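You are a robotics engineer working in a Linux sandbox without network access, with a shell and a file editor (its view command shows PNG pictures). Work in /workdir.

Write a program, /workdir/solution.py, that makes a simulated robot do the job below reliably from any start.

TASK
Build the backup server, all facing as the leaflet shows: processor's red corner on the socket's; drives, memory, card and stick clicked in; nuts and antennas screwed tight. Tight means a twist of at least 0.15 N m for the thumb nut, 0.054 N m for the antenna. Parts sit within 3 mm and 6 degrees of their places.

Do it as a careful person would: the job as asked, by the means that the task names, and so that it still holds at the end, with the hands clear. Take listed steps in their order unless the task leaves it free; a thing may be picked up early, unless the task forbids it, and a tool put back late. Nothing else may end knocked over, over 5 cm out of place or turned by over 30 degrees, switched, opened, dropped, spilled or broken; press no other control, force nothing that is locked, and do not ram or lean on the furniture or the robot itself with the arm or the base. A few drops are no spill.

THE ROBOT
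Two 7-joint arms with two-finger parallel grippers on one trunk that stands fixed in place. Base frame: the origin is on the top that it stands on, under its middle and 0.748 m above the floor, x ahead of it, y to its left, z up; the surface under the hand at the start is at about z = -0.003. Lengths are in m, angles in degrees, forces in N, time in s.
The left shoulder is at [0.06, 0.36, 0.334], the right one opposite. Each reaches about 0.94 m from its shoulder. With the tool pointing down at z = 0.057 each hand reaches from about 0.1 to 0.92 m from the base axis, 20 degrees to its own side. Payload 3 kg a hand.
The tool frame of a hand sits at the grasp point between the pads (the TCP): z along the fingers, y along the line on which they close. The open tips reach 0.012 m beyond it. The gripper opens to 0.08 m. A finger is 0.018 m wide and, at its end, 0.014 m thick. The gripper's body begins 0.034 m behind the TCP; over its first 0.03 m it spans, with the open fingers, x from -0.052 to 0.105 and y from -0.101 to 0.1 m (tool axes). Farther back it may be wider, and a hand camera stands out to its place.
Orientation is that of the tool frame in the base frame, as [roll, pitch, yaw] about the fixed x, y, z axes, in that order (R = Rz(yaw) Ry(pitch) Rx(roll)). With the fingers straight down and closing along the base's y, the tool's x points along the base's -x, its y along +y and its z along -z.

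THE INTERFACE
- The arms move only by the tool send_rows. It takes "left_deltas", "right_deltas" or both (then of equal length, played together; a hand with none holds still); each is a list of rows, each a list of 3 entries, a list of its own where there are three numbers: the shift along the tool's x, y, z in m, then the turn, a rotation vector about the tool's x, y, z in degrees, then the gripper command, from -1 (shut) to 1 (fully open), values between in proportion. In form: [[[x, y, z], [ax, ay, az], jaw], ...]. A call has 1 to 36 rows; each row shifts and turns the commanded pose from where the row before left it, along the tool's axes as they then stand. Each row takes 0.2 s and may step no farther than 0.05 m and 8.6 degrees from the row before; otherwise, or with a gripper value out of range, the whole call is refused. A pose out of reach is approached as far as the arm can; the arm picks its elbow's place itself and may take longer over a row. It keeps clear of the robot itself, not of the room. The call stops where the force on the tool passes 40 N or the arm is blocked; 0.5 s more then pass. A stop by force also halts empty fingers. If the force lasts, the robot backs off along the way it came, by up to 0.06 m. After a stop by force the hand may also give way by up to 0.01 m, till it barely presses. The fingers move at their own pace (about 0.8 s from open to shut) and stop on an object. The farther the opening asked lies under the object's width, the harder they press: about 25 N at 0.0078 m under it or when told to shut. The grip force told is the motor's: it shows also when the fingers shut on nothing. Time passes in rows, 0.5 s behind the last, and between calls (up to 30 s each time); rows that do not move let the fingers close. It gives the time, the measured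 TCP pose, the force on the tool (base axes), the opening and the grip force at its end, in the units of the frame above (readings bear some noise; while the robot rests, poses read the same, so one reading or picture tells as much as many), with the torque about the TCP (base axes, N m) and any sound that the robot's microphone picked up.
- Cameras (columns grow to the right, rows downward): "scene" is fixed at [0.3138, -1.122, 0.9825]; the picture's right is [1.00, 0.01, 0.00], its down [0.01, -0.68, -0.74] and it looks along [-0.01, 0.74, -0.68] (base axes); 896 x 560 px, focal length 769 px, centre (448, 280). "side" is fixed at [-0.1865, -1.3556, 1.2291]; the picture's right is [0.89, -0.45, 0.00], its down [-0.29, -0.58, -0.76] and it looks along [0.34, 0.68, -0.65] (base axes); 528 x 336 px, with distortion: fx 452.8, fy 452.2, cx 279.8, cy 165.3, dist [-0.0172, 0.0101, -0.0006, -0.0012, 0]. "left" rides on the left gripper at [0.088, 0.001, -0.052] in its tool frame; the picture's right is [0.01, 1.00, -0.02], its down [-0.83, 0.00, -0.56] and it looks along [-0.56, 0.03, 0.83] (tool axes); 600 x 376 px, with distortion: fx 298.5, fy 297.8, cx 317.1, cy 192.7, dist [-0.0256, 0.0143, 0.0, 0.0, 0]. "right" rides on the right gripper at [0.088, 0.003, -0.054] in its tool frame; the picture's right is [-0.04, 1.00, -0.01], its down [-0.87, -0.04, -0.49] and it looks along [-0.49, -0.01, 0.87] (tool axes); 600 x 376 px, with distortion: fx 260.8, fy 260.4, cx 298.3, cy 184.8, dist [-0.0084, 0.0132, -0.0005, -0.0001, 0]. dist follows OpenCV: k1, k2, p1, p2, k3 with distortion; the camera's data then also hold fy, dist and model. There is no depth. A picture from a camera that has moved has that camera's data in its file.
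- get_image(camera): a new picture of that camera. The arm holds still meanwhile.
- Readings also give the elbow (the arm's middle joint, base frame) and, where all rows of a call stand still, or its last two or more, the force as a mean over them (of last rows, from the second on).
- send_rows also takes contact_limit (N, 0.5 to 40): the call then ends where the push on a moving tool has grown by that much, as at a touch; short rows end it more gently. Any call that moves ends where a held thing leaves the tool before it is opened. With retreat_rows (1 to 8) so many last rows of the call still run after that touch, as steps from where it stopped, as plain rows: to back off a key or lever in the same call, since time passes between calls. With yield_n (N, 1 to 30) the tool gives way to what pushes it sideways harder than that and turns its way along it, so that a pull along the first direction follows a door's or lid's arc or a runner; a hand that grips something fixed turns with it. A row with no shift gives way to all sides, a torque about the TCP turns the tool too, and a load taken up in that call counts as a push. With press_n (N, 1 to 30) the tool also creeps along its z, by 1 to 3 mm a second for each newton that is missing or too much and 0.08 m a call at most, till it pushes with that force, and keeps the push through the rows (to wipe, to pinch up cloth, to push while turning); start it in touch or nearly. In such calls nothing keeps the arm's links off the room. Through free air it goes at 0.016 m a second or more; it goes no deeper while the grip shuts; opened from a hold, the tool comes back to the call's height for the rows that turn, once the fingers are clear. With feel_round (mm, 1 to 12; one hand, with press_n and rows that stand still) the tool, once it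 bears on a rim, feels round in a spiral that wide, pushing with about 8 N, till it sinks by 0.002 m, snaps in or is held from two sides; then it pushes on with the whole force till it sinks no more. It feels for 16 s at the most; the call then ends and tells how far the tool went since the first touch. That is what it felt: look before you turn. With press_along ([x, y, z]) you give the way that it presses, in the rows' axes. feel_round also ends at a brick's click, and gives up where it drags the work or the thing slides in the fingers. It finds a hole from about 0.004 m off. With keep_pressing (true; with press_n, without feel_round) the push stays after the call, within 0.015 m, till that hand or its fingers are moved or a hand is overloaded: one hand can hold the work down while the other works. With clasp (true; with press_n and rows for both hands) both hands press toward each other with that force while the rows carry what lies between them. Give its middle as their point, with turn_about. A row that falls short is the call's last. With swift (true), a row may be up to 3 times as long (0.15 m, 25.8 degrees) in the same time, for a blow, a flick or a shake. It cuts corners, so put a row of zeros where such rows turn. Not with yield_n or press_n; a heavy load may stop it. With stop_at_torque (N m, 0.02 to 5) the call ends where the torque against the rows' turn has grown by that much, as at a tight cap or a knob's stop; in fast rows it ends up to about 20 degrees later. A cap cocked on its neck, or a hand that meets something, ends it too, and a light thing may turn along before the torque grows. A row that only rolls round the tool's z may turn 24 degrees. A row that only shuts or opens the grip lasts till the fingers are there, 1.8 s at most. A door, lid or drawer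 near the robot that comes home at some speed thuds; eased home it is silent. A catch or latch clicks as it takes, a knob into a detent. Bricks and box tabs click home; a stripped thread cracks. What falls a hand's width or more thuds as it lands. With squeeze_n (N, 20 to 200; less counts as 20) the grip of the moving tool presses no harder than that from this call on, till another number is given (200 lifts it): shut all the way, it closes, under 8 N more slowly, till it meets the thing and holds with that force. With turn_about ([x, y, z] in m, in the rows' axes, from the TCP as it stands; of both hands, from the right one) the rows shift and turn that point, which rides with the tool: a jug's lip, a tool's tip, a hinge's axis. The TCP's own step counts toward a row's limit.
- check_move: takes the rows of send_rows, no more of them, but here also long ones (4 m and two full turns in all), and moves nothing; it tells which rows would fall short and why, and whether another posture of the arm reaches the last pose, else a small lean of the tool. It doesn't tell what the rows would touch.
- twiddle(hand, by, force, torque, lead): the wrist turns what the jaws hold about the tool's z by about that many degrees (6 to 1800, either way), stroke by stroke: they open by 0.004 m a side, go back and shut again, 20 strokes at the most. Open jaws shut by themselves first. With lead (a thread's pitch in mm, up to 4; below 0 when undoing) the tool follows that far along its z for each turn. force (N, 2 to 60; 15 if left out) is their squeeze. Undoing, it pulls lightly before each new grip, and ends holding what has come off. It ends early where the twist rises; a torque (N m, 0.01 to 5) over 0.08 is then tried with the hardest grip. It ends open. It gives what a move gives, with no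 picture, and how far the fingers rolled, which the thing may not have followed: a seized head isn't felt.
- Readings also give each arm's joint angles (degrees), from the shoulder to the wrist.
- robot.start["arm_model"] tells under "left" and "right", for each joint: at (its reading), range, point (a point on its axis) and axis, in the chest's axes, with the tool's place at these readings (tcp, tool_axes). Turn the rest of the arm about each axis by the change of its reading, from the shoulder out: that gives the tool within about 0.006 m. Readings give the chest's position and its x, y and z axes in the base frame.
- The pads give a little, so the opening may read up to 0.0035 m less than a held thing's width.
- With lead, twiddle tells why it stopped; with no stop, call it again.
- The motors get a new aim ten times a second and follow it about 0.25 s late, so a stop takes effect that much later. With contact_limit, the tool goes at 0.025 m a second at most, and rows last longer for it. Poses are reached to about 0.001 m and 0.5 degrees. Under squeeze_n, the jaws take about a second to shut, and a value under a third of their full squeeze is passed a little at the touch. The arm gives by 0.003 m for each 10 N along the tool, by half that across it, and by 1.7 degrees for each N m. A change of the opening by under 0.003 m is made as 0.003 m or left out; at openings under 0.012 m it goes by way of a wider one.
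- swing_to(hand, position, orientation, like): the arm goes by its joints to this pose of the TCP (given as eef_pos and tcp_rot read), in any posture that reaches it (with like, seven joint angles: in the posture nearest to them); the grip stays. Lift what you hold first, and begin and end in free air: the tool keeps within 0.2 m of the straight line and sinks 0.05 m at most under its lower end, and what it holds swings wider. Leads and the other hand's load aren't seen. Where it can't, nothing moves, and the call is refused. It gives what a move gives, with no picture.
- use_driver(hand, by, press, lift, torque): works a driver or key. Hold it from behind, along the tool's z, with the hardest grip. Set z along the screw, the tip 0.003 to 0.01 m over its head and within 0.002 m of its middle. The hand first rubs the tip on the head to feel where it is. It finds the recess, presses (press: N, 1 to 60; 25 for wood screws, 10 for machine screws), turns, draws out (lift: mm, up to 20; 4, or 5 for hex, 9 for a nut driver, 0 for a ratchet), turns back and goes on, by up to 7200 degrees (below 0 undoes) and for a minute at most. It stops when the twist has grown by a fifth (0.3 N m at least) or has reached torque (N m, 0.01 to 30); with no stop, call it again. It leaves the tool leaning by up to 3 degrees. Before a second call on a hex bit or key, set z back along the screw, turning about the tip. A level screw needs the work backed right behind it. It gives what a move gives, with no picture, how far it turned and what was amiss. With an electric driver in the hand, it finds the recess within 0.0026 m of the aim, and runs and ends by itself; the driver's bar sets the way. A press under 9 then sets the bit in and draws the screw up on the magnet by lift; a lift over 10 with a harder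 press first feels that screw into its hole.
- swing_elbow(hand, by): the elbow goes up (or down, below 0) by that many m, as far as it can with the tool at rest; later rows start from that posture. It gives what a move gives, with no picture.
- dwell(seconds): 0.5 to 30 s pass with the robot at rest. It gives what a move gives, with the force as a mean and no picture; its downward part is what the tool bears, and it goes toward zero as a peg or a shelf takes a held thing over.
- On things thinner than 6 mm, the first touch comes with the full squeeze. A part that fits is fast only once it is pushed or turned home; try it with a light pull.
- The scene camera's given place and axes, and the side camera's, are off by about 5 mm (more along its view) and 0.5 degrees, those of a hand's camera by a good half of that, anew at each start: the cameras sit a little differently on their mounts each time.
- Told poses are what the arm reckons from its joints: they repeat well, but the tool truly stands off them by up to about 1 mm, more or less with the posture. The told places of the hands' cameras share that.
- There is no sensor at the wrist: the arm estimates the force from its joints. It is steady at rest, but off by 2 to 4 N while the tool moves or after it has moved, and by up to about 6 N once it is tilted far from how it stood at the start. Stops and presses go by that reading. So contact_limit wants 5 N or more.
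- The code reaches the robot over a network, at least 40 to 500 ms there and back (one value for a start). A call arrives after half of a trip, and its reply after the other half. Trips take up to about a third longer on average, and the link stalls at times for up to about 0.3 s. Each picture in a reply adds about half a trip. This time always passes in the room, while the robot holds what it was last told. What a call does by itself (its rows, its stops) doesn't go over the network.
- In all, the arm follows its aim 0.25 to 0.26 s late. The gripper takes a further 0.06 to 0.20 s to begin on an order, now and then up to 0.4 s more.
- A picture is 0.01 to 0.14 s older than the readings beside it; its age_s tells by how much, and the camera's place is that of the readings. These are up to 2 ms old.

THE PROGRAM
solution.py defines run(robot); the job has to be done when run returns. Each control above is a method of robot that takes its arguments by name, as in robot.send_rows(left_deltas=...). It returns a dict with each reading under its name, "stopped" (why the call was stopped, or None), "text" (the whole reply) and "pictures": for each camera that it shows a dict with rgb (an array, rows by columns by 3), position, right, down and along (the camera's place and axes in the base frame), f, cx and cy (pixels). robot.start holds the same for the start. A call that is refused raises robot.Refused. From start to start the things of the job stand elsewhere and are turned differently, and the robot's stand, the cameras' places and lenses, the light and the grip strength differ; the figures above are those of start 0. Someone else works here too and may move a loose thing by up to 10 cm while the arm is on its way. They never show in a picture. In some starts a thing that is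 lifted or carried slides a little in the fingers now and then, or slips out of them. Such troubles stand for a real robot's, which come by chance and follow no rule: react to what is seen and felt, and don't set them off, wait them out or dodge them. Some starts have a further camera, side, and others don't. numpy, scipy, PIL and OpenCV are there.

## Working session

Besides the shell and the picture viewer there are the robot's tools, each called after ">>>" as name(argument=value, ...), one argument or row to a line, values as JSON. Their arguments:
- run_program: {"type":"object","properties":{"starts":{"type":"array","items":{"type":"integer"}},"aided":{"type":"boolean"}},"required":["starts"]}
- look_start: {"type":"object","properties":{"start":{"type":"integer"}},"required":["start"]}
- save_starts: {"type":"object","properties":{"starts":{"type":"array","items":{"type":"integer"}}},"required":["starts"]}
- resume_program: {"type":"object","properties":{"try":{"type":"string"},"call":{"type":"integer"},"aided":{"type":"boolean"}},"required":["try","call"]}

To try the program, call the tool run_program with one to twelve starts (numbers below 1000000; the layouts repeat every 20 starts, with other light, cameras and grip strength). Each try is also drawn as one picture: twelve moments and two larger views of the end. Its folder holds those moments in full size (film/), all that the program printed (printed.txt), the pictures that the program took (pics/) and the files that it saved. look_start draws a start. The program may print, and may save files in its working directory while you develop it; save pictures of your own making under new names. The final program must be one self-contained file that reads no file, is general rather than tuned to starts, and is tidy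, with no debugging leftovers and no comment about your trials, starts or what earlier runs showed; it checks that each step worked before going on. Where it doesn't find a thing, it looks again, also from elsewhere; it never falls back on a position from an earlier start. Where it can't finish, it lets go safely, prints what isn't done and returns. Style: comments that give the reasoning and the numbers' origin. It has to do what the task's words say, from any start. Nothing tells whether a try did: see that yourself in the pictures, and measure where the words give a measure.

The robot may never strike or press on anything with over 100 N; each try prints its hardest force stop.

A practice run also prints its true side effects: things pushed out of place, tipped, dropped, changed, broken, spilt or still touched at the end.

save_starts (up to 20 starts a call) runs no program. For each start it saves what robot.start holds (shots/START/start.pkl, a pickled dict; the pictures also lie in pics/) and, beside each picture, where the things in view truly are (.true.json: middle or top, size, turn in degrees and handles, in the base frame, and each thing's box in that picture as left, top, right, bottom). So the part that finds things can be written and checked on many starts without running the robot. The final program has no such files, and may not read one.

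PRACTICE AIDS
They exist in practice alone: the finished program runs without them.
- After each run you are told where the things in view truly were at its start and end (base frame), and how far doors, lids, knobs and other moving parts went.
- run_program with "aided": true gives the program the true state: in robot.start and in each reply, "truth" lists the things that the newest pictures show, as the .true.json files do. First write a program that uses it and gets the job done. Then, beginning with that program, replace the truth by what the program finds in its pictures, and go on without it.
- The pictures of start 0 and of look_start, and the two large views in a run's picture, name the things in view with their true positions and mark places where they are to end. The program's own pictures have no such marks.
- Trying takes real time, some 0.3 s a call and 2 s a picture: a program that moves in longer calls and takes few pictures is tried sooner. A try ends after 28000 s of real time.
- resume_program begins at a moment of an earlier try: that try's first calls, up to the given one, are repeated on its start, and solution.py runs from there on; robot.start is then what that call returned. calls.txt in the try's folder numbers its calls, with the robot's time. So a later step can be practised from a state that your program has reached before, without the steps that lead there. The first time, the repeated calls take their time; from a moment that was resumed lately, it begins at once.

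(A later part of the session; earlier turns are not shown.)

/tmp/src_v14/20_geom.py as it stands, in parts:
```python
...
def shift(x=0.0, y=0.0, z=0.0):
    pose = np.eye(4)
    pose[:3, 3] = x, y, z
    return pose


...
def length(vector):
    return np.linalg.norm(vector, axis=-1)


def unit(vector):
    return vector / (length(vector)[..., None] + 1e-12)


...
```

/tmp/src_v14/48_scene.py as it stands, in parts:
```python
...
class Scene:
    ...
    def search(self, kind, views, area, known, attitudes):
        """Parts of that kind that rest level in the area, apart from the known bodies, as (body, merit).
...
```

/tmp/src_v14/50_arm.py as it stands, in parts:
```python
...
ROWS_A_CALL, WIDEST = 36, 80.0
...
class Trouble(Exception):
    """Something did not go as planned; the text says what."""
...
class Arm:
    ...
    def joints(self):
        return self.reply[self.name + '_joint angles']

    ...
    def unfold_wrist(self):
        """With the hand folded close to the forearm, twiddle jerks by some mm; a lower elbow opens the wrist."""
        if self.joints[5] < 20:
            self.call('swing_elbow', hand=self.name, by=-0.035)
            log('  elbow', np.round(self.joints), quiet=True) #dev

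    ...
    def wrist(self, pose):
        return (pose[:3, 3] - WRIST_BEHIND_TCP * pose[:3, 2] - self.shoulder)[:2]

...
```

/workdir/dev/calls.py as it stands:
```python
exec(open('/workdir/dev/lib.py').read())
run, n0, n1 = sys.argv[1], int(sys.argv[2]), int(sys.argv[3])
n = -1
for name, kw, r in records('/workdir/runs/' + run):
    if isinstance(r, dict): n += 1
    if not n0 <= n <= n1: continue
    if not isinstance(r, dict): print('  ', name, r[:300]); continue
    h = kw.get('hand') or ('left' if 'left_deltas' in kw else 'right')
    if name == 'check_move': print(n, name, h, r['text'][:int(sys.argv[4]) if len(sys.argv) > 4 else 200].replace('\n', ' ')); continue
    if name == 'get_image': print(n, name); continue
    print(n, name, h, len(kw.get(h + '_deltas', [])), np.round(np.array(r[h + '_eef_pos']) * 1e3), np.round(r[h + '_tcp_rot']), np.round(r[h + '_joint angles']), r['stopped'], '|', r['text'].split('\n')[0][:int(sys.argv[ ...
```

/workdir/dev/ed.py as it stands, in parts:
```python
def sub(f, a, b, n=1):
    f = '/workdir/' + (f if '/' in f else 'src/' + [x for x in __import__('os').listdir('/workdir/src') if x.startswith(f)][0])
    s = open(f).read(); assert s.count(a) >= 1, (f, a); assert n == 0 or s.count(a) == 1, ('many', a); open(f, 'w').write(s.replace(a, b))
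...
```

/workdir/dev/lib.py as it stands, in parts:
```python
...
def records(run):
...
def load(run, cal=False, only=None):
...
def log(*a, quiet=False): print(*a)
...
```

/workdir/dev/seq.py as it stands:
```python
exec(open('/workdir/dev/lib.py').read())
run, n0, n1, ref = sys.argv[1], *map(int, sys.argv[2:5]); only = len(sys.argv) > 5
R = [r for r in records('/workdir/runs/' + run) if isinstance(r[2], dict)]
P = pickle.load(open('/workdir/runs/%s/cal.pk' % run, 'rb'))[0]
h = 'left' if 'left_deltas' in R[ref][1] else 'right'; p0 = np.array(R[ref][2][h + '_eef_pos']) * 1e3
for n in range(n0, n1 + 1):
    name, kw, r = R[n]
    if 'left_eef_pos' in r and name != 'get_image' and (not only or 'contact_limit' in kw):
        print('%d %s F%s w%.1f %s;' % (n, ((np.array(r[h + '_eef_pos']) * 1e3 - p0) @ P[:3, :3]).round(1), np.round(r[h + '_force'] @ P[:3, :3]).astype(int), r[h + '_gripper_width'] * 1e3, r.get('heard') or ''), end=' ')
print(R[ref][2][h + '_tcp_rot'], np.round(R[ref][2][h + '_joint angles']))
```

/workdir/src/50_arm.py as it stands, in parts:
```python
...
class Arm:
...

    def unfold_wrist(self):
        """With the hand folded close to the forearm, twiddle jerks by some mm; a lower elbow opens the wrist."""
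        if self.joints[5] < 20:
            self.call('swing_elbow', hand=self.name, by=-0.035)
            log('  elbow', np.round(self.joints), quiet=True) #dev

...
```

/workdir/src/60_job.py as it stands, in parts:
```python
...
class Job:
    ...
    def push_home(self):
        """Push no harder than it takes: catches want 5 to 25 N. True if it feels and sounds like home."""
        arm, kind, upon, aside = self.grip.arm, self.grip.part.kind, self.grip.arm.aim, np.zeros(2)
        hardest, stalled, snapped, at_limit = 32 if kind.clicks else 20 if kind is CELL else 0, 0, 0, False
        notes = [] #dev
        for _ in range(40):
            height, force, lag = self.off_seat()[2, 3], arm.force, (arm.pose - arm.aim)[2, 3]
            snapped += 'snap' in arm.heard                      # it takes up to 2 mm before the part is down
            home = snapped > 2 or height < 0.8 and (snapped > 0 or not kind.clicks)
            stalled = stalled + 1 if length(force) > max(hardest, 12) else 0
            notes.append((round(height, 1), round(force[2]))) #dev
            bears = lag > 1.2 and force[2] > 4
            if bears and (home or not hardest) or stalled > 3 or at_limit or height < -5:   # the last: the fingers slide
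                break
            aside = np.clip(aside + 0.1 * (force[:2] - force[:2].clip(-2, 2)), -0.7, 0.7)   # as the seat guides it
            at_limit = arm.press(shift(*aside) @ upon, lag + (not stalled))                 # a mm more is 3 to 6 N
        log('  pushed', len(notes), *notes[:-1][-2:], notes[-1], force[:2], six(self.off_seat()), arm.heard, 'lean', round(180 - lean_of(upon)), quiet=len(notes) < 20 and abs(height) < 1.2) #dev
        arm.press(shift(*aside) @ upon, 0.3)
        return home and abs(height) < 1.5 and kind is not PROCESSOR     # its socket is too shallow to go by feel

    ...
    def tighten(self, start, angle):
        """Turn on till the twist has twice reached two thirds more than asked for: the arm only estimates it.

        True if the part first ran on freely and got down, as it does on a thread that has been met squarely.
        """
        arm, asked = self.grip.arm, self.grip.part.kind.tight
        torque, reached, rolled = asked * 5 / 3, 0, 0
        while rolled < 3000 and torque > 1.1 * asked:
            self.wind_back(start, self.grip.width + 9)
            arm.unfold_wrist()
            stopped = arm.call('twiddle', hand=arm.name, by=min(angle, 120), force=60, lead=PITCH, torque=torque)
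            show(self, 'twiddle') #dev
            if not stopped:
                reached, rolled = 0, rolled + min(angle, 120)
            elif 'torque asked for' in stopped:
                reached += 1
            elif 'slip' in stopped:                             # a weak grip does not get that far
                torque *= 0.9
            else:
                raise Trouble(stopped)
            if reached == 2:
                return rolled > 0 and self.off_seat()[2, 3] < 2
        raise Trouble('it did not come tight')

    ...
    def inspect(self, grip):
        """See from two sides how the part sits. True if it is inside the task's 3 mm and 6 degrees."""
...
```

```bash
cd /workdir; cat > dev/pops.py <<'E'
exec(open('/workdir/dev/lib.py').read())
import collections, re
C = collections.Counter()
for run in sorted(glob.glob('/workdir/runs/0[1-5]*/rec.pk')):
    run = os.path.dirname(run); f = open(run + '/rec.pk', 'rb'); R = []
    while True:
        try: r = pickle.load(f)
        except Exception: break
        if isinstance(r[2], dict): R.append(r)
    for n, (name, kw, r) in enumerate(R):
        h = r.get('heard')
        if h: C[h] += 1
        hand = kw.get('hand') or ('left' if 'left_deltas' in kw else 'right')
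        if h and 'pop' in h: print('POP', run[14:], n, name, [(m - n, R[m][2]['heard']) for m in range(max(n - 12, 0), min(n + 12, len(R))) if R[m][2].get('heard')], round(r[hand + '_gripper_width'] * 1e3), r[hand + '_force'])
        m = re.search(r'limit at (\d+) N', r.get('stopped') or '')
        if m and int(m.group(1)) > 50: print('HARD', run[14:], n, name, m.group(1), [(k - n, R[k][2]['heard']) for k in range(max(n - 4, 0), min(n + 3, len(R))) if R[k][2].get('heard')], round(r[hand + '_gripper_width'] * 1e3), r[hand + '_force'], np.round(r[hand + '_joint angles']))
print(C)
E
python3 dev/pops.py | sed 's/  */ /g' | cut -c1-200; python3 - <<'E'
exec(open('/workdir/dev/lib.py').read())
R = [r for r in records('/workdir/runs/050_start246') if isinstance(r[2], dict)]
print(R[872][2]['stopped']); print([(n, R[n][1], R[n][2]['left_ft_torque'], R[n][2]['time']) for n in (870, 871, 872, 873)])
R = [r for r in records('/workdir/runs/050_start287') if isinstance(r[2], dict)]
print([(n, R[n][1], R[n][2]['right_ft_torque'], R[n][2]['time']) for n in (893, 894, 895)])
E
python3 dev/seq.py 050_start287 890 899 894
```

```text
HARD 011_start3 14 send_rows 51 [] 20 [-0.8, -0.9, 0.0] [ 34. -18. 4. 144. -1. 52. -130.]
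HARD 015_start21 119 send_rows 93 [] 37 [-1.6, 1.1, 1.7] [-16. 27. 35. 145. -49. 18. -28.]
HARD 016_start26 1123 send_rows 54 [] 51 [-0.5, 1.0, 1.8] [105. 13. -60. 148. 24. 28. -3.]
HARD 016_start26 1152 send_rows 52 [] 51 [1.9, 0.7, 2.1] [105. 15. -59. 147. 28. 28. -6.]
HARD 016_start31 884 send_rows 68 [] 2 [0.1, 2.6, 4.5] [ 18. 11. 17. 167. -60. 4. 31.]
HARD 016_start31 3626 send_rows 52 [] 65 [-3.6, 3.3, 6.6] [-54. -28. 83. 147. 55. 83. 16.]
HARD 016_start31 3630 send_rows 62 [] 65 [-3.2, 6.4, 6.2] [-54. -27. 84. 147. 55. 82. 16.]
HARD 016_start31 3657 send_rows 58 [] 65 [-1.5, 6.3, 7.4] [-58. -56. 85. 146. 69. 105. 6.]
HARD 016_start31 3661 send_rows 58 [] 65 [-1.8, 5.3, 5.9] [-59. -56. 85. 145. 69. 106. 6.]
HARD 016_start31 3669 send_rows 55 [] 65 [-3.0, 3.3, 5.3] [-58. -55. 85. 146. 69. 104. 6.]
HARD 016_start33 182 send_rows 51 [] 36 [-0.9, -2.3, 1.3] [ 19. 21. 22. 143. -12. 28. 20.]
HARD 020_start46 345 send_rows 72 [] 37 [0.2, -1.0, -1.5] [ 10. 39. 38. 125. -46. 32. -69.]
HARD 020_start48 134 send_rows 103 [] 36 [2.3, -1.3, 2.5] [ -4. 23. 31. 148. -48. 16. 73.]
HARD 020_start48 136 send_rows 103 [] 36 [1.1, -0.9, 0.2] [ -4. 23. 32. 148. -47. 16. 73.]
HARD 027_start76 497 send_rows 71 [] 19 [0.0, -1.2, -3.2] [ 16. 21. 53. 150. -46. 24. -99.]
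HARD 027_start76 587 twiddle 80 [] 19 [-3.1, -2.0, -4.6] [ -53. -4. 132. 169. 16. 10. -114.]
HARD 027_start76 612 twiddle 87 [] 19 [-1.6, -0.5, -2.4] [ -56. -3. 134. 170. 14. 9. -124.]
HARD 027_start76 679 twiddle 198 [] 19 [-1.6, -1.0, -2.1] [ 3. 5. 52. 168. -24. 10. -82.]
HARD 027_start76 707 twiddle 70 [] 19 [1.7, -0.4, -15.6] [ -37. -5. 107. 169. 27. 11. -113.]
HARD 027_start76 732 twiddle 55 [] 19 [1.1, -0.8, -18.5] [-19. -4. 87. 171. 22. 11. -91.]
POP 027_start79 374 send_rows [(0, 'pop, thud')] 2 [0.4, 0.6, -0.9]
HARD 029_start76 11 twiddle 116 [] 19 [-4.8, -5.3, 4.4] [ 1. 5. 54. 167. -25. 10. -96.]
HARD 029_start76 12 twiddle 54 [] 19 [0.0, 2.3, -6.7] [ -1. 4. 56. 168. -22. 10. -98.]
HARD 033_start91 400 send_rows 63 [] 64 [1.3, -1.0, 7.0] [ 29. 22. 28. 149. -37. 15. -24.]
HARD 035_start130 825 send_rows 51 [] 51 [-0.6, -0.1, -1.6] [ 29. 4. 33. 168. -11. 9. -77.]
HARD 035_start130 1722 send_rows 55 [] 22 [-2.9, 1.4, 0.9] [ -7. -1. 14. 156. 7. 50. -84.]
HARD 035_start137 418 send_rows 54 [(-3, 'snap')] 64 [-0.3, -0.4, -2.9] [ -9. 32. 66. 162. 68. -19. -117.]
POP 038_start142 884 send_rows [(0, 'pop')] 2 [-1.3, 0.0, -0.1]
POP 038_start142 1023 send_rows [(0, 'pop')] 4 [-1.3, 0.9, 0.5]
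HARD 038_start142 1032 send_rows 67 [] 4 [0.2, 0.7, 0.6] [ 16. 15. 43. 151. -31. 31. -2.]
POP 038_start144 758 send_rows [(0, 'pop, thud')] 2 [1.7, -0.7, -0.4]
POP 038_start145 530 send_rows [(0, 'pop, thud, thud')] 0 [2.0, 0.0, -2.5]
HARD 038_start145 606 send_rows 80 [] 15 [-0.3, -0.5, 1.9] [-98. -16. 162. 157. 70. -1. -32.]
HARD 038_start145 1260 send_rows 67 [] 25 [-2.6, 2.2, 2.4] [ 48. 15. -7. 146. 19. 41. -107.]
HARD 038_start145 1449 send_rows 54 [] 0 [-1.0, 1.8, 4.7] [ 17. 22. 29. 141. -29. 21. -63.]
HARD 038_start147 1122 swing_to 55 [(-3, 'thud')] 28 [0.8, -0.8, 2.6] [ 54. -26. -15. 152. 58. 35. -176.]
HARD 038_start147 1123 send_rows 60 [(-4, 'thud')] 18 [0.7, -2.3, -0.7] [ 6. -24. 36. 147. 80. 46. -102.]
HARD 038_start147 1125 send_rows 52 [] 18 [-1.3, -0.9, -6.5] [ 8. -24. 37. 149. 81. 42. -100.]
HARD 038_start147 1127 send_rows 51 [] 18 [0.4, 0.3, -3.5] [ 8. -24. 36. 150. 83. 41. -104.]
HARD 038_start147 1129 send_rows 52 [] 18 [-1.1, -0.2, -1.5] [ 9. -24. 39. 151. 80. 37. -97.]
HARD 038_start147 1132 send_rows 58 [] 18 [-1.0, -4.9, 1.9] [ 10. -23. 40. 152. 80. 33. -95.]
HARD 038_start147 1135 send_rows 57 [] 18 [-1.2, -1.5, 2.4] [ 11. -24. 43. 152. 78. 32. -90.]
HARD 038_start147 1140 send_rows 56 [] 18 [-0.6, -1.3, 2.2] [ 13. -23. 46. 154. 73. 27. -80.]
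HARD 038_start147 1144 send_rows 61 [] 18 [-7.6, -3.5, -8.3] [ 13. -25. 45. 155. 66. 28. -74.]
HARD 038_start147 1146 send_rows 55 [] 18 [-0.2, 0.6, -2.6] [ 15. -26. 42. 155. 69. 26. -78.]
HARD 038_start147 1148 send_rows 52 [] 18 [-1.4, -0.5, -2.1] [ 16. -25. 40. 155. 72. 25. -82.]
HARD 038_start147 1150 send_rows 53 [] 18 [-1.2, 0.9, -3.4] [ 18. -25. 38. 156. 77. 24. -88.]
HARD 038_start147 1152 send_rows 53 [] 18 [-1.9, 0.2, -3.2] [ 19. -24. 36. 156. 81. 23. -94.]
HARD 038_start147 1154 send_rows 52 [] 18 [-2.2, -4.1, 3.6] [ 19. -25. 33. 156. 85. 23. -100.]
HARD 038_start147 1156 send_rows 52 [] 18 [-1.2, 1.9, -2.6] [ 20. -24. 32. 156. 90. 23. -106.]
HARD 038_start147 1158 send_rows 51 [] 18 [-3.0, 0.3, -2.2] [ 19. -24. 30. 157. 92. 24. -109.]
HARD 038_start147 1162 send_rows 51 [] 18 [0.4, -2.3, 2.7] [ 18. -24. 26. 157. 95. 27. -116.]
HARD 038_start147 1166 send_rows 52 [] 17 [-3.4, 0.1, -4.0] [ 17. -24. 23. 158. 98. 30. -121.]
HARD 038_start147 1168 swing_to 58 [] 8 [-3.3, 1.1, -3.9] [ 18. -29. 20. 157. 82. 33. -102.]
HARD 038_start147 1169 send_rows 58 [] 5 [-2.9, -1.0, -4.9] [ 17. -32. 20. 156. 76. 35. -95.]
HARD 038_start147 1171 send_rows 58 [] 0 [0.2, -1.6, 0.9] [ 40. -30. 5. 159. 51. 22. -72.]
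HARD 038_start151 868 send_rows 96 [] 2 [-1.5, 0.2, 0.0] [ 68. -48. -132. 146. 74. 58. -83.]
HARD 039_start169 466 send_rows 56 [] 20 [-0.2, 1.0, -0.6] [ -4. 16. 60. 156. -42. 21. -97.]
HARD 039_start179 275 send_rows 51 [] 66 [-0.9, 0.6, -0.1] [ 53. 18. 0. 152. -2. 9. 33.]
HARD 040_start196 606 twiddle 123 [] 19 [-0.1, 0.5, -3.6] [ 13. 24. 56. 149. -50. 26. -54.]
HARD 041_start202 260 send_rows 76 [] 65 [1.1, 0.7, -1.9] [ 32. 28. 35. 141. -48. 22. 19.]
HARD 041_start202 519 send_rows 109 [] 4 [-0.7, 3.9, 8.4] [-62. 34. 69. 164. -44. -1. -46.]
HARD 050_start246 872 send_rows 130 [(-1, 'snap')] 18 [3.3, -3.5, -18.7] [-10. -2. 64. 172. 68. 12. 50.]
POP 050_start287 894 send_rows [(-1, 'snap'), (0, 'pop')] 73 [-2.6, -0.9, 3.8]
Counter({'snap': 704, 'thud': 145, 'thud, thud': 4, 'pop': 3, 'pop, thud': 2, 'pop, thud, thud': 1})
stopped in row 2 (left hand): the force on the tool passed its limit at 130 N (the readings are from after the stop); the commanded pose is now the measured one
[(870, {'left_deltas': [[[-0.0002, 0.0, 0.001], [0.0, 0.0, 0.0], -1.0], [[0.0, 0.0, -0.0], [0.0, 0.0, 0.0], -1.0]]}, [0.2, -0.35, 0.27], 1872.4), (871, {'left_deltas': [[[-0.0003, 0.0001, 0.001], [0.0, 0.0, 0.0], -1.0], [[0.0, -0.0, -0.0], [0.0, 0.0, 0.0], -1.0]]}, [0.32, -0.42, 0.31], 1873.8), (872, {'left_deltas': [[[-0.0003, 0.0, 0.001], [0.0, 0.0, 0.0], -1.0], [[0.0, 0.0, -0.0], [0.0, 0.0, 0.0], -1.0]]}, [-0.41, -0.26, 0.37], 1875.2), (873, {'left_deltas': [[[-0.0003, 0.0012, 0.0003], [-0.3, 0.4, -0.2], -1.0], [[0.0, 0.0, -0.0], [-0.0, -0.0, -0.0], -1.0]]}, [-0.31, -0.34, 0.34], 1876.7)]
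[(893, {'right_deltas': [[[0.0001, 0.0, 0.0015], [0.0, 0.0, 0.0], -1.0], [[0.0002, 0.0, 0.0014], [0.0, 0.0, 0.0], -1.0], [[0.0001, 0.0, 0.0015], [0.0, 0.0, 0.0], -1.0], [[0.0001, 0.0, 0.0015], [0.0, 0.0, 0.0], -1.0], [[0.0002, 0.0, 0.0014], [0.0, 0.0, 0.0], -1.0], [[0.0001, 0.0, 0.0015], [0.0, 0.0, 0.0], -1.0], [[0.0001, 0.0, 0.0015], [0.0, 0.0, 0.0], -1.0], [[0.0001, 0.0, 0.0014], [0.0, 0.0, 0.0], -1.0]], 'contact_limit': 12}, [-0.15, -0.16, -0.2], 1840.4), (894, {'right_deltas': [[[0.0007, 0.0006, 0.0009], [0.0, 0.0, 0.0], -1.0], [[0.0, -0.0, 0.0], [0.0, 0.0, 0.0], -1.0]]}, [-0.09, -0.34, 0.04], 1841.7), (895, {'right_deltas': [[[0.0, 0.0, 0.001], [0.0, 0.0, 0.0], -1.0], [[0.0, 0.0, -0.0], [0.0, 0.0, 0.0], -1.0]]}, [-0.13, -0.33, 0.03], 1843.0)]
890 [-0.6  0.6 52.4] F[ 0 -2 -1] w72.9 ; 891 [-0.2  0.9 30.7] F[ 1 -1 -1] w72.9 ; 892 [0.2 0.5 8.5] F[ 1 -1 -1] w72.9 ; 893 [ 0.1  0.1 -1. ] F[ 9 -7 19] w72.9 snap; 894 [0. 0. 0.] F[ 1 -2  4] w72.9 pop; 895 [0. 0. 0.] F[ 1 -2  4] w72.9 ; 896 [-0.2 -0.1 -0.1] F[ 2 -3  8] w72.9 ; 897 [0.8 0.1 0.5] F[ 0 -1  0] w72.9 ; 898 [0.8 0.2 0.6] F[ 0 -1  1] w79.0 ; 899 [ 0.6 -0.6 56.4] F[ 1 -1 -1] w79.0 ; [-179.8, 5.4, -98.5] [  1.  -1.  53. 162.  12.  14. -40.]
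```

```bash
cd /workdir && cat > dev/snaps.py <<'E'
exec(open('/workdir/dev/lib.py').read())
import re
out = []
for run in sorted(glob.glob('/workdir/runs/0[3-5]*/rec.pk')):
    run = os.path.dirname(run); f = open(run + '/rec.pk', 'rb'); R = []
    if not os.path.exists(run + '/log.txt'): continue
    heads = [(int(m.group(1)), m.group(2)) for m in re.finditer(r'^(\d+) == (\w+ ?[a-z]*)', open(run + '/log.txt').read(), re.M)]
    while True:
        try: r = pickle.load(f)
        except Exception: break
        if isinstance(r[2], dict): R.append(r)
    for n, (name, kw, r) in enumerate(R):
        if 'snap' in (r.get('heard') or ''):
            hand = kw.get('hand') or ('left' if 'left_deltas' in kw else 'right')
            part = ([h for k, h in heads if k <= n] or ['?'])[-1].strip()
            seq = []
            for m in range(n - 2, n + 6):
                q = R[m][2] if m < len(R) else {}
                if hand + '_force' not in q or q[hand + '_gripper_width'] > r[hand + '_gripper_width'] + 0.003: break
                seq.append((round((q[hand + '_eef_pos'][2] - r[hand + '_eef_pos'][2]) * 1e3, 1), round(q[hand + '_force'][2]), (re.findall(r'limit at (\d+)', q.get('stopped') or '') or [''])[0]))
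            out.append((run[14:], n, part, seq, np.round(r[hand + '_joint angles']), r[hand + '_gripper_width'] * 1e3, r[hand + '_grasp_force']))
pickle.dump(out, open('/tmp/snaps.pk', 'wb'))
E
python3 dev/snaps.py; python3 - <<'E'
import pickle, numpy as np, collections
out = pickle.load(open('/tmp/snaps.pk', 'rb'))
print(collections.Counter(o[2] for o in out))
fmt = lambda o: '%s %d %s %s j%s w%.0f g%.0f' % (o[0], o[1], o[2], ' '.join('%.1f/%d%s' % (z, f, '!' + s if s else '') for z, f, s in o[3]), o[4][[1, 3, 5]].astype(int), o[5], o[6])
print('neg or stop'); [print(fmt(o)) for o in out if any(f < -5 or s for z, f, s in o[3])]
print('sticks'); [print(fmt(o)) for o in [o for o in out if o[2] == 'boot stick'][-24:]]
print('near j2=0:', sum(abs(o[4][1]) < 6 for o in out), 'j4>168', sum(o[4][3] > 168 for o in out)); [print(fmt(o)) for o in out if abs(o[4][1]) < 4 or o[4][3] > 169]
E
```

```text
Counter({'hard drive': 262, 'memory module': 179, 'network card': 78, 'boot stick': 57})
neg or stop
035_start137 415 memory module 3.4/-1 2.3/-2 0.0/13 -0.5/-2 -1.1/-2 -1.7/-3!54 -2.3/5!41 j[ 31 162 -18] w64 g30
039_start179 1021 hard drive 29.5/-2 9.2/-2 0.0/-6 0.0/-1 0.0/1 0.0/4 0.0/-2 j[ -7 169  18] w68 g24
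041_start203 932 boot stick 1.2/18 0.5/20 0.0/16 -0.7/-6 j[  9 165   5] w17 g34
041_start206 463 hard drive 31.0/2 8.1/2 0.0/-7 j[-25 167  41] w72 g37
041_start206 1038 hard drive 30.3/1 8.9/0 0.0/-4 0.0/2 0.0/4 0.0/-7 j[-12 165  22] w72 g37
041_start215 1020 hard drive 29.0/-2 8.8/-2 0.0/-7 0.0/0 0.0/2 0.0/6 0.0/-5 j[  3 158  15] w68 g31
041_start215 1048 hard drive 29.2/-2 9.0/-2 0.0/-6 0.0/-3 0.0/4 0.0/-9 j[  2 159  19] w68 g31
041_start218 1138 hard drive 1.1/6 1.0/11 0.0/12 0.0/20 -0.2/18 -0.2/-6 j[ -2 166  12] w68 g26
042_start206 203 hard drive 30.1/1 8.0/1 0.0/-8 j[-26 169  47] w72 g37
050_start246 871 boot stick 2.4/18 1.2/16 0.0/17 -2.1/-19!130 -2.8/-16 j[ -4 172  13] w18 g40
050_start286 939 hard drive 30.4/-2 8.8/-2 0.0/-6 0.0/-2 0.0/5 0.0/0 j[ -9 166  20] w72 g35
050_start287 929 hard drive 30.7/0 9.1/-1 0.0/-8 -0.1/-1 -0.2/3 -0.4/2 -0.7/26 -0.8/-9 j[ -4 164  20] w73 g30
050_start292 766 hard drive 30.8/0 8.8/1 0.0/1 0.0/-6 0.0/-2 0.0/14 0.0/4 j[  0 158  22] w72 g38
sticks
041_start210 714 boot stick 1.7/9 0.8/9 0.0/9 -0.7/11 -0.7/3 j[  8 154  43] w18 g40
041_start211 918 boot stick 1.7/15 0.7/15 0.0/15 0.0/0 j[  7 160  32] w7 g35
041_start213 788 boot stick 2.3/17 1.4/18 0.0/18 -0.5/21 -0.5/2 j[ -6 168  25] w18 g35
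041_start215 985 boot stick 13.3/0 6.1/4 0.0/13 -0.4/15 -0.4/18 -0.4/0 j[-32 137  31] w17 g31
041_start216 839 boot stick 1.5/22 1.4/22 0.0/21 -1.1/22 -1.1/4 j[ 24 140  55] w7 g30
041_start218 1032 boot stick 2.9/19 0.9/16 0.0/17 -0.9/17 -0.9/20 -0.9/2 j[ 13 154  10] w7 g26
046_start242 974 boot stick 1.6/16 1.5/16 0.0/16 0.0/2 j[ 16 146  14] w7 g24
046_start244 1037 boot stick 14.0/1 7.3/6 0.0/4 0.0/7 0.0/14 0.0/3 j[-15 160  14] w16 g27
046_start245 756 boot stick 1.6/10 0.3/9 0.0/10 0.0/0 j[ 27 136  63] w7 g44
046_start251 1174 boot stick 2.7/19 0.4/17 0.0/18 -1.0/19 -1.0/2 j[  6 160  35] w7 g24
046_start253 840 boot stick 2.2/9 1.0/10 0.0/11 -1.1/8 -1.2/12 -1.2/12 j[ -6 167  27] w18 g26
046_start256 787 boot stick 1.5/14 1.0/14 0.0/14 -0.5/15 -0.5/5 j[ 26 140  55] w7 g30
046_start258 725 boot stick 25.8/-1 6.0/3 0.0/10 0.0/3 j[ 13 153  11] w7 g44
046_start259 1196 boot stick 3.0/19 0.9/18 0.0/17 0.0/1 j[ 44 110  46] w17 g30
050_start246 871 boot stick 2.4/18 1.2/16 0.0/17 -2.1/-19!130 -2.8/-16 j[ -4 172  13] w18 g40
050_start280 747 boot stick 27.4/0 7.2/6 0.0/15 0.0/7 j[ 17 152  19] w7 g32
050_start281 720 boot stick 2.9/16 1.0/15 0.0/14 0.0/-3 j[ 25 132  13] w18 g28
050_start283 852 boot stick 2.1/12 1.5/12 0.0/12 0.0/0 j[ 12 156  31] w7 g35
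050_start284 788 boot stick 1.6/14 1.1/15 0.0/15 -0.1/1 j[ 19 149  20] w7 g34
050_start286 911 boot stick 2.7/10 1.2/10 0.0/10 -0.8/14 -0.8/0 j[ -2 172  11] w18 g35
050_start287 836 boot stick 2.3/16 1.1/15 0.0/14 0.0/-1 j[ 20 146  14] w8 g30
050_start290 754 boot stick 2.7/18 1.4/17 0.0/16 -1.2/15 -1.3/18 -1.3/4 j[  9 153  44] w18 g43
050_start291 955 boot stick 1.7/16 1.6/16 0.0/16 0.0/2 j[  8 160  32] w7 g37
050_start292 739 boot stick 2.1/15 1.1/15 0.0/15 -0.5/16 -0.5/19 -0.5/-1 j[ 19 143  21] w7 g39
near j2=0: 51 j4>168 19
033_start89 995 hard drive 31.0/0 8.8/1 0.0/-1 0.0/1 0.0/4 0.0/1 j[  0 160  20] w72 g27
033_start91 1506 hard drive 27.5/0 8.4/2 0.0/7 0.0/11 0.0/15 0.0/2 j[  2 160  19] w65 g31
033_start92 971 hard drive 31.0/1 8.6/0 0.0/-2 0.0/-2 0.0/1 0.0/4 0.0/7 0.0/-2 j[  0 158  22] w72 g44
033_start92 1007 hard drive 8.9/0 0.7/9 0.0/9 0.0/11 -0.1/13 -0.1/-1 j[  3 155  23] w72 g44
035_start130 1707 hard drive 31.8/0 7.9/-2 0.0/-4 0.0/-1 0.0/2 0.0/6 0.0/-3 j[  0 159  22] w73 g41
035_start134 241 hard drive  j[ -1 162  19] w67 g35
039_start166 842 boot stick 2.0/9 1.3/10 0.0/10 0.0/0 j[ -6 173  12] w18 g43
039_start169 1223 hard drive 1.1/8 1.0/11 0.0/11 0.0/13 0.0/16 0.0/-1 j[  0 160  20] w72 g28
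039_start171 948 hard drive 27.8/2 9.1/1 0.0/1 0.0/1 0.0/7 0.0/1 j[  2 160  18] w65 g42
039_start172 1052 hard drive 8.7/0 1.0/10 0.0/10 0.0/13 0.0/16 0.0/2 j[  1 158  22] w72 g30
039_start172 1079 hard drive 30.6/0 9.1/0 0.0/0 0.0/2 0.0/4 0.0/-1 j[  3 155  22] w72 g30
039_start174 233 hard drive 28.5/0 8.3/-1 0.0/0 j[  3 159  14] w67 g39
039_start174 868 hard drive 28.7/1 8.9/0 0.0/2 0.0/4 0.0/8 0.0/0 j[  0 159  26] w67 g39
040_start187 893 hard drive 31.4/1 9.0/0 0.0/15 -0.1/12 -0.2/6 -0.2/7 j[ -1 162  15] w73 g39
040_start187 1128 hard drive 1.0/8 0.9/10 0.0/12 0.0/0 j[ -3 164  18] w73 g39
040_start189 1147 hard drive 1.0/11 1.0/11 0.0/12 0.0/16 0.0/18 0.0/1 j[  0 160  20] w72 g39
040_start190 953 hard drive 31.8/-1 8.6/0 0.0/-3 0.0/1 0.0/4 -0.1/7 0.0/-2 j[  1 157  22] w73 g44
040_start192 822 hard drive 1.1/12 0.9/14 0.0/15 0.0/20 0.0/22 0.0/1 j[  0 158  22] w72 g26
040_start192 849 hard drive 31.4/-2 8.5/-1 0.0/-1 0.0/0 0.0/3 0.0/6 0.0/-2 j[  3 155  23] w72 g27
040_start199 914 hard drive 29.0/2 9.4/2 0.0/-2 0.0/1 0.0/5 0.0/-1 j[ -8 170  17] w68 g35
041_start202 1468 hard drive 0.9/10 0.8/13 0.0/12 0.0/15 0.0/19 0.0/1 j[  1 158  24] w67 g41
041_start202 1500 hard drive 0.9/8 0.8/10 0.0/10 0.0/13 0.0/15 0.0/-2 j[  3 157  20] w67 g41
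041_start206 427 hard drive 31.1/2 9.1/1 0.0/1 j[-17 170  40] w72 g38
041_start206 1011 boot stick 2.3/13 1.1/13 0.0/14 0.0/1 j[ -2 174   7] w18 g38
041_start210 854 hard drive 31.4/-2 8.6/-2 0.0/-4 0.0/0 0.0/3 0.0/6 0.0/-3 j[  1 157  22] w73 g42
041_start211 1052 hard drive 10.0/-1 1.0/7 0.0/7 0.0/4 j[  2 160  18] w65 g35
041_start213 953 hard drive 0.9/11 0.9/11 0.0/10 0.0/22 0.0/21 0.0/4 j[-14 171  48] w72 g35
041_start215 1020 hard drive 29.0/-2 8.8/-2 0.0/-7 0.0/0 0.0/2 0.0/6 0.0/-5 j[  3 158  15] w68 g31
041_start215 1048 hard drive 29.2/-2 9.0/-2 0.0/-6 0.0/-3 0.0/4 0.0/-9 j[  2 159  19] w68 g31
041_start218 1138 hard drive 1.1/6 1.0/11 0.0/12 0.0/20 -0.2/18 -0.2/-6 j[ -2 166  12] w68 g26
042_start189 439 network card 2.6/16 1.5/17 0.0/17 0.0/0 j[-32 171   1] w55 g39
042_start206 241 hard drive 30.6/0 8.7/0 0.0/-2 j[-12 170  32] w72 g37
044_start189 230 network card 3.0/20 1.6/18 0.0/20 0.0/19 -0.6/20 -0.6/2 j[-32 171   1] w55 g39
046_start242 1005 hard drive 27.7/2 9.3/2 0.0/11 0.0/13 0.0/16 0.0/2 j[  1 159  20] w67 g24
046_start242 1039 hard drive 9.4/1 1.0/10 0.0/11 0.0/13 0.0/16 0.0/2 j[  3 156  21] w67 g24
046_start244 1095 hard drive  j[ -1 161  19] w65 g27
046_start249 254 network card 1.4/17 0.8/18 0.0/18 -0.8/21 -0.8/0 j[-30 172   2] w55 g33
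046_start249 920 hard drive 0.9/5 0.9/8 0.0/9 0.0/0 j[  0 160  20] w72 g35
046_start251 1309 hard drive 1.2/11 1.1/16 0.0/16 0.0/2 j[  2 160  18] w65 g24
046_start258 830 hard drive 1.1/4 1.0/7 0.0/7 0.0/11 0.0/13 0.0/-2 j[ -2 166  14] w68 g44
046_start259 1282 hard drive  j[ -8 170  18] w68 g30
050_start246 871 boot stick 2.4/18 1.2/16 0.0/17 -2.1/-19!130 -2.8/-16 j[ -4 172  13] w18 g40
050_start286 911 boot stick 2.7/10 1.2/10 0.0/10 -0.8/14 -0.8/0 j[ -2 172  11] w18 g35
050_start287 893 hard drive 31.7/-1 9.5/-1 0.0/19 1.0/4 1.0/4 0.9/8 1.5/0 j[  0 162  14] w73 g30
050_start290 877 hard drive 30.3/0 8.5/-1 0.0/-2 0.0/-1 0.0/4 0.0/5 0.0/-4 j[  2 156  22] w73 g42
050_start291 1106 hard drive 1.2/12 1.1/12 0.0/16 0.0/18 0.0/21 0.0/5 j[  2 160  19] w66 g37
050_start292 766 hard drive 30.8/0 8.8/1 0.0/1 0.0/-6 0.0/-2 0.0/14 0.0/4 j[  0 158  22] w72 g38
050_start292 797 hard drive 8.2/1 1.0/10 0.0/10 0.0/14 0.0/19 0.0/0 j[  2 155  23] w72 g39
```

```bash
cd /workdir && python3 - <<'E'
exec(open('/workdir/dev/lib.py').read())
for run, ns, h, names in (('050_start246', range(862, 877), 'left', ('boot stick', 'backup server')), ('050_start286', range(906, 916), 'left', ('boot stick', 'backup server'))):
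    R = [r for r in records('/workdir/runs/' + run) if isinstance(r[2], dict)]
    for n in ns:
        r = R[n][2]
        print(n, round(r[h + '_eef_pos'][2] * 1e3, 1), r[h + '_force'], r.get('heard') or '', [(np.round(np.array(t['centre']) * 1e3, 1).tolist(), t['yaw'], t['tilt']) for t in r.get('truth') or [] if t['name'] in names])
print(R[0][2]['arm_model']['left']['range'])
E
```

```text
862 81.5 [-2.5, 2.3, 6.5]  [([297.0, 71.0, 40.0], 153.0, 0), ([259.0, 167.0, 54.0], -27.0, 1)]
863 78.6 [-0.6, 0.5, 0.8]  [([297.0, 71.0, 40.0], 153.0, 0), ([259.0, 167.0, 51.0], -27.0, 1)]
864 78.6 [2.1, 1.9, 4.0]  [([297.0, 71.0, 40.0], 153.0, 0), ([259.0, 167.0, 51.0], -27.0, 1)]
865 78.6 [-2.1, 1.7, 8.4]  [([297.0, 71.0, 40.0], 153.0, 0), ([259.0, 167.0, 51.0], -27.0, 1)]
866 78.6 [-1.0, 2.4, 12.8]  [([297.0, 71.0, 40.0], 153.0, 0), ([259.0, 167.0, 51.0], -27.0, 1)]
867 78.3 [-1.5, 2.9, 16.2]  [([297.0, 71.0, 40.0], 153.0, 0), ([259.0, 167.0, 50.0], -27.0, 1)]
868 77.2 [-0.8, 2.5, 17.5]  [([297.0, 71.0, 40.0], 153.0, 0), ([259.0, 167.0, 49.0], -27.0, 1)]
869 77.2 [-0.9, 2.5, 17.5]  [([297.0, 71.0, 40.0], 153.0, 0), ([259.0, 167.0, 49.0], -27.0, 1)]
870 76.0 [-1.5, 3.5, 16.3]  [([297.0, 71.0, 40.0], 153.0, 0), ([259.0, 167.0, 48.0], -27.0, 1)]
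871 74.8 [-1.3, 3.1, 16.9] snap [([297.0, 71.0, 40.0], 153.0, 0), ([259.0, 167.0, 47.0], -27.0, 1)]
872 72.7 [3.3, -3.5, -18.7]  [([298.0, 72.0, 40.0], 152.0, 0), ([260.0, 168.0, 47.0], -27.0, 2)]
873 72.0 [-1.5, -3.3, -16.2]  [([297.0, 73.0, 40.0], 152.0, 0), ([260.0, 168.0, 47.0], -28.0, 3)]
874 71.8 [-1.2, 0.9, -1.5]  [([298.0, 74.0, 40.0], 152.0, 0), ([261.0, 170.0, 46.0], -28.0, 3)]
875 119.1 [-0.8, 2.8, -1.6]  [([298.0, 74.0, 40.0], 152.0, 0), ([261.0, 170.0, 46.0], -28.0, 3)]
876 218.6 [-0.8, 0.2, -1.5]  [([298.0, 74.0, 40.0], 152.0, 0), ([261.0, 170.0, 46.0], -28.0, 3)]
906 75.0 [-1.4, 1.4, -0.6]  [([297.0, 72.0, 40.0], 153.0, 0), ([258.0, 168.0, 50.0], -26.0, 1)]
907 75.0 [-2.2, 1.6, 3.6]  [([297.0, 72.0, 40.0], 153.0, 0), ([258.0, 168.0, 50.0], -26.0, 1)]
908 74.9 [-3.1, 1.7, 8.2]  [([297.0, 72.0, 40.0], 153.0, 0), ([258.0, 168.0, 50.0], -26.0, 1)]
909 74.6 [-1.9, 1.5, 9.5]  [([297.0, 72.0, 40.0], 153.0, 0), ([258.0, 168.0, 49.0], -26.0, 1)]
910 73.1 [-2.7, 2.9, 9.8]  [([297.0, 72.0, 40.0], 153.0, 0), ([258.0, 168.0, 48.0], -26.0, 1)]
911 71.9 [-1.8, 1.8, 10.0] snap [([297.0, 72.0, 40.0], 153.0, 0), ([258.0, 168.0, 47.0], -26.0, 1)]
912 71.1 [-3.0, 2.1, 13.6]  [([297.0, 72.0, 40.0], 153.0, 0), ([258.0, 168.0, 46.0], -26.0, 0)]
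913 71.1 [-1.8, -1.2, -0.5]  [([297.0, 72.0, 40.0], 153.0, 0), ([258.0, 168.0, 46.0], -26.0, 1)]
914 71.1 [-1.9, 1.6, -0.6]  [([297.0, 72.0, 40.0], 153.0, 0), ([258.0, 168.0, 46.0], -26.0, 1)]
915 119.5 [-1.7, 1.1, -0.2]  [([297.0, 72.0, 40.0], 153.0, 0), ([258.0, 168.0, 46.0], -26.0, 1)]
[[-164.0, 164.0], [-99.0, 99.0], [-164.0, 164.0], [6.0, 174.0], [-164.0, 164.0], [-33.0, 179.0], [-209.0, 119.0]]
```

```bash
cd /workdir; python3 - <<'E'
import pickle, numpy as np, collections
out = pickle.load(open('/tmp/snaps.pk', 'rb'))
for kind in ('hard drive', 'memory module', 'network card', 'boot stick'):
    t = np.array([min([z for z, f, s in o[3][2:]] or [0]) for o in out if o[2] == kind])
    print(kind, np.percentile(-t, (50, 75, 90, 97, 100)).round(1), np.sort(-t)[-6:])
j4 = np.array([o[4][3] for o in out]); bad = np.array([any(f < -5 or s for z, f, s in o[3]) for o in out])
for a, b in ((0, 150), (150, 157), (157, 162), (162, 166), (166, 180)): m = (j4 >= a) & (j4 < b); print(a, b, m.sum(), bad[m].sum(), collections.Counter(o[2] for o, k in zip(out, m) if k))
fmt = lambda o: '%s %d %s %s j%s w%.0f g%.0f' % (o[0], o[1], o[2], ' '.join('%.1f/%d%s' % (z, f, '!' + s if s else '') for z, f, s in o[3]), o[4][[1, 3, 5]].astype(int), o[5], o[6])
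[print(fmt(o)) for o in out if min([z for z, f, s in o[3][2:]] or [0]) < -1.55]
E
python3 - <<'E'
exec(open('/workdir/dev/lib.py').read())
R = [r for r in records('/workdir/runs/050_start286') if isinstance(r[2], dict)]
print([t for t in R[911][2]['truth'] if t['name'] == 'boot stick'])
E
```

```text
hard drive [-0.  -0.   0.1  0.5  1.1] [0.7 0.8 0.8 0.9 1.  1.1]
memory module [0.3 0.8 1.1 1.3 2.4] [1.3 1.3 1.4 1.5 2.3 2.4]
network card [0.2 0.6 0.9 1.3 1.4] [1.1 1.2 1.2 1.3 1.4 1.4]
boot stick [0.3 0.8 1.  1.3 2.8] [1.1 1.2 1.2 1.3 1.3 2.8]
0 150 340 0 Counter({'hard drive': 160, 'memory module': 112, 'network card': 46, 'boot stick': 22})
150 157 107 0 Counter({'memory module': 43, 'hard drive': 37, 'network card': 15, 'boot stick': 12})
157 162 51 3 Counter({'hard drive': 28, 'network card': 8, 'memory module': 8, 'boot stick': 7})
162 166 31 4 Counter({'memory module': 10, 'hard drive': 9, 'boot stick': 8, 'network card': 4})
166 180 47 6 Counter({'hard drive': 28, 'boot stick': 8, 'memory module': 6, 'network card': 5})
035_start137 415 memory module 3.4/-1 2.3/-2 0.0/13 -0.5/-2 -1.1/-2 -1.7/-3!54 -2.3/5!41 j[ 31 162 -18] w64 g30
039_start161 169 memory module 3.1/21 0.9/16 0.0/18 -1.1/1 -2.1/9 -2.4/0 j[ 14 156   2] w70 g41
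050_start246 871 boot stick 2.4/18 1.2/16 0.0/17 -2.1/-19!130 -2.8/-16 j[ -4 172  13] w18 g40
[{'name': 'boot stick', 'centre': [0.258, 0.168, 0.047], 'size': [0.018, 0.008, 0.053], 'yaw': -26.0, 'tilt': 1, 'foot_top_z': [0.02, 0.074]}]
```

```bash
cd /workdir && python3 - <<'E'
exec(open('/workdir/dev/lib.py').read())
R = [r for r in records('/workdir/runs/050_start246') if isinstance(r[2], dict)]
for n in (0, 871, 876):
    st = R[n][2]; T = shift(*np.array(st['left_eef_pos']) * 1000); T[:3, :3] = Rotation.from_euler('xyz', st['left_tcp_rot'], degrees=True).as_matrix()
    w = T[:3, 3] - 207 * T[:3, 2]; f = w - 1000 * np.array(st['left_elbow'])
    print(st['left_joint angles'][5], np.degrees(np.arccos(unit(f) @ T[:3, 2])), length(f))
out = pickle.load(open('/tmp/snaps.pk', 'rb')); import collections
D = collections.defaultdict(list); last = None
for run, n, part, seq, j, w, g in out:
    if run < '039' or len(seq) < 4: continue
    if run != last:
        f = open('/workdir/runs/' + run + '/rec.pk', 'rb'); R = []; last = run
        while True:
            try: r = pickle.load(f)
            except Exception: break
            if isinstance(r[2], dict): R.append(r)
    def z(m, p):
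        c = [t for t in R[min(m, len(R) - 1)][2].get('truth') or [] if t['name'] == part and length(np.array(t['centre'][:2]) - p[:2]) < .012]
        return (c[0]['centre'][2] + sum(c[0]['foot_top_z'])) / 3 * 1e3 if c else np.nan
    kw = R[n][1]; h = 'left' if 'left_deltas' in kw else 'right'; p = np.array(R[n][2][h + '_eef_pos'])
    D[part, min(s[0] for s in seq[2:]) < -0.15].append(z(n + len(seq) - 1, p) - z(n, p))
for k, v in sorted(D.items()): print(k, np.isfinite(v).sum(), np.nanmean(v).round(2))
E
grep -n "heard" src/*.py | grep -v "#dev$"
```

```text
58.2 73.98804428264685 476.0926048315312
13.4 31.08219907267026 427.8472948864284
73.5 83.97074010949207 479.6273895360036
('boot stick', False) 23 0.0
('boot stick', True) 23 -0.83
('hard drive', False) 177 0.01
('hard drive', True) 3 0.0
('memory module', False) 60 -0.04
('memory module', True) 76 -0.68
('network card', False) 28 -0.05
('network card', True) 30 -0.72
src/50_arm.py:42:        self.opening, self.heard = WIDEST, ''
src/50_arm.py:71:        self.heard += str(self.reply.get('heard') or '')
src/60_job.py:420:        grip.hold, grip.width, self.grip, arm.heard = hold, arm.width, grip, ''
src/60_job.py:575:            if inside or 'snap' in grip.arm.heard:
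src/60_job.py:608:            snapped += 'snap' in arm.heard                      # it takes up to 2 mm before the part is down
src/60_job.py:697:        snapped = 'snap' in grip.arm.heard                      # which it does only if it faces the right way
src/60_job.py:766:        if not sure and not (self.inspect(grip) and (again or 'snap' in grip.arm.heard or not kind.clicks)):
```

```bash
cd /workdir && python3 - <<'E'
exec(open('dev/ed.py').read())
sub('50', '''        self.opening, self.heard = WIDEST, \'\'
''', '''        self.opening = WIDEST
        self.heard = None                               # of a catch: 'snap' as it takes, 'pop' as it lets go
''')
sub('50', '''        self.heard += str(self.reply.get('heard') or '')
''', '''        for sound in str(self.reply.get('heard')).split(', '):
            self.heard = sound if sound in ('snap', 'pop') else self.heard
''')
sub('50', '''    def unfold_wrist(self):
        """With the hand folded close to the forearm, twiddle jerks by some mm; a lower elbow opens the wrist."""''', '''    def bend_wrist(self):
        """With the hand nearly in line with the forearm, twiddle jerks by some mm; a lower elbow bends the wrist."""''')
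sub('60', 'arm.unfold_wrist()', 'arm.bend_wrist()')
sub('60', "= hold, arm.width, grip, ''", "= hold, arm.width, grip, None")
sub('60', "if inside or 'snap' in grip.arm.heard:", "if inside or grip.arm.heard == 'snap':")
sub('60', '''            snapped += 'snap' in arm.heard                      # it takes up to 2 mm before the part is down
            home = snapped > 2 or height < 0.8 and (snapped > 0 or not kind.clicks)
''', '''            snapped = snapped + 1 if arm.heard == 'snap' else 0         # up to 1.5 mm before the part is down
            shaky = snapped > 0 and arm.joints[3] > 155     # with its elbow nearly shut, the arm chatters on a latched part
            home = shaky or snapped > 2 or height < 0.8 and (snapped > 0 or not kind.clicks)
''')
sub('60', '''            if bears and (home or not hardest) or stalled > 3 or at_limit or height < -5:   # the last: the fingers slide
''', '''            if shaky or bears and (home or not hardest) or stalled > 3 or at_limit or height < -5:  # or the fingers slide
''')
sub('60', '''        snapped = 'snap' in grip.arm.heard                      # which''', '''        snapped = grip.arm.heard == 'snap'                      # which''')
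sub('60', '''        if not sure and not (self.inspect(grip) and (again or 'snap' in grip.arm.heard or not kind.clicks)):
            raise Trouble('it is not home')
''', '''        if not sure and not (self.inspect(grip) and (again or grip.arm.heard == 'snap' or not kind.clicks)):
            raise Trouble('it is not home')
        if grip.arm.heard == 'pop':
            raise Trouble('its catch has let go again')
''')
E
grep -n "heard" dev/log.py; grep -n "def push_home" -A24 src/60_job.py | grep -v "#dev$"; awk 'length > 125 && !/#dev$/' src/*.py | wc -l;  awk '!/#dev$/ {if (length > m) m = length} END {print m}' src/*.py; grep -n "folded" src/*.py; python3 dev/calls.py 040_start196 598 612 100 | sed 's/  */ /g;s/| time.*//;s/the commanded pose.*//' | cut -c1-220; bash dev/l.sh 041_start202 505 522 170 | grep -v option | tail -8
```

```text
17:    log("  " + name, six(job.off_seat())[:3], (r['stopped'] or '').split('): ')[-1][:40], r.get('heard') or '', r.get('fingers rolled') or '', quiet=name == "twiddle" and not r["stopped"])
601:    def push_home(self):
602-        """Push no harder than it takes: catches want 5 to 25 N. True if it feels and sounds like home."""
603-        arm, kind, upon, aside = self.grip.arm, self.grip.part.kind, self.grip.arm.aim, np.zeros(2)
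604-        hardest, stalled, snapped, at_limit = 32 if kind.clicks else 20 if kind is CELL else 0, 0, 0, False
606-        for _ in range(40):
607-            height, force, lag = self.off_seat()[2, 3], arm.force, (arm.pose - arm.aim)[2, 3]
608-            snapped = snapped + 1 if arm.heard == 'snap' else 0         # up to 1.5 mm before the part is down
609-            shaky = snapped > 0 and arm.joints[3] > 155     # with its elbow nearly shut, the arm chatters on a latched part
610-            home = shaky or snapped > 2 or height < 0.8 and (snapped > 0 or not kind.clicks)
611-            stalled = stalled + 1 if length(force) > max(hardest, 12) else 0
613-            bears = lag > 1.2 and force[2] > 4
614-            if shaky or bears and (home or not hardest) or stalled > 3 or at_limit or height < -5:  # or the fingers slide
615-                break
616-            aside = np.clip(aside + 0.1 * (force[:2] - force[:2].clip(-2, 2)), -0.7, 0.7)   # as the seat guides it
617-            at_limit = arm.press(shift(*aside) @ upon, lag + (not stalled))                 # a mm more is 3 to 6 N
619-        arm.press(shift(*aside) @ upon, 0.3)
620-        return home and abs(height) < 1.5 and kind is not PROCESSOR     # its socket is too shallow to go by feel
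621-
622-    def widest_stroke(self):
623-        """The pose from which the wrist has room for the widest stroke round the screwed part, and its angle."""
624-        arm, grip = self.grip.arm, self.grip
625-        now = arm.twist(arm.aim)
11
130
src/55_grip.py:88:            folded = bool(kind.tight) * max(420 - length(grip.arm.wrist(tool)), 0)
src/55_grip.py:89:            yield replace(grip, seat=seat, cost=grip.cost + grip.arm.effort(tool) + 90 * regrip + 0.2 * folded)
598 send_rows left 1 [150. -49. 74.] [180. 0. -78.] [ 59. 12. 16. 152. -12. 17. -171.] None 
599 send_rows left 4 [150. -50. 74.] [-180. -0. 13.] [ 77. 12. 0. 152. -1. 16. -89.] None 
600 send_rows left 1 [150. -49. 74.] [-180. -0. 12.] [ 77. 12. 0. 152. -1. 16. -89.] None 
601 swing_elbow left 0 [150. -49. 74.] [-180. 0. 12.] [ 8. 29. 60. 148. -57. 30. -50.] None 
602 twiddle left 0 [150. -49. 73.] [-180. 0. -78.] [ 1. 36. 66. 146. -66. 37. -135.] None 
603 send_rows left 1 [150. -49. 73.] [-180. 0. -78.] [ 1. 36. 66. 146. -66. 37. -135.] None 
604 send_rows left 4 [150. -49. 73.] [180. 0. 13.] [ 13. 24. 55. 148. -50. 26. -54.] None 
605 send_rows left 1 [150. -49. 73.] [180. 0. 12.] [ 13. 24. 55. 148. -51. 26. -54.] None 
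606 twiddle left 0 [150. -48. 74.] [-180. 0. 12.] [ 13. 24. 56. 149. -50. 26. -54.] the force on the tool passed its limit at 123 N (the readings are from after the stop); 
607 send_rows left 1 [149. -48. 72.] [180. 0. 12.] [ 13. 25. 55. 148. -51. 26. -54.] None 
608 send_rows left 1 [149. -48. 72.] [180. 0. 12.] [ 13. 25. 55. 148. -51. 26. -54.] None 
609 send_rows left 8 [149. -48. 118.] [180. 0. 12.] [ -4. 18. 75. 151. -37. 29. -63.] None 
610 check_move left every row is in reach
611 send_rows left 1 [151. -49. 139.] [-180. -0. 19.] [-14. 16. 86. 151. -31. 32. -62.] None 
612 get_image
516 not entered [0. -0.7 -0.2] [0. -0.8 -0.2] [0.1 -1. -0.2] [0.2 -0.8 -0.3] [-0.2 0.2 0.7] y-1 t1
516 open place [370. -120. 23.]
519 STOP stopped in row 25 (right hand): the force on the tool passed its limit at 109 N (the readings are from after t None [371. -135. 114.]
519 TROUBLE stopped in row 25 (right hand): the force on the tool passed its limit at 109 N 
521 == network card [248. 98. 65.] 965s
```

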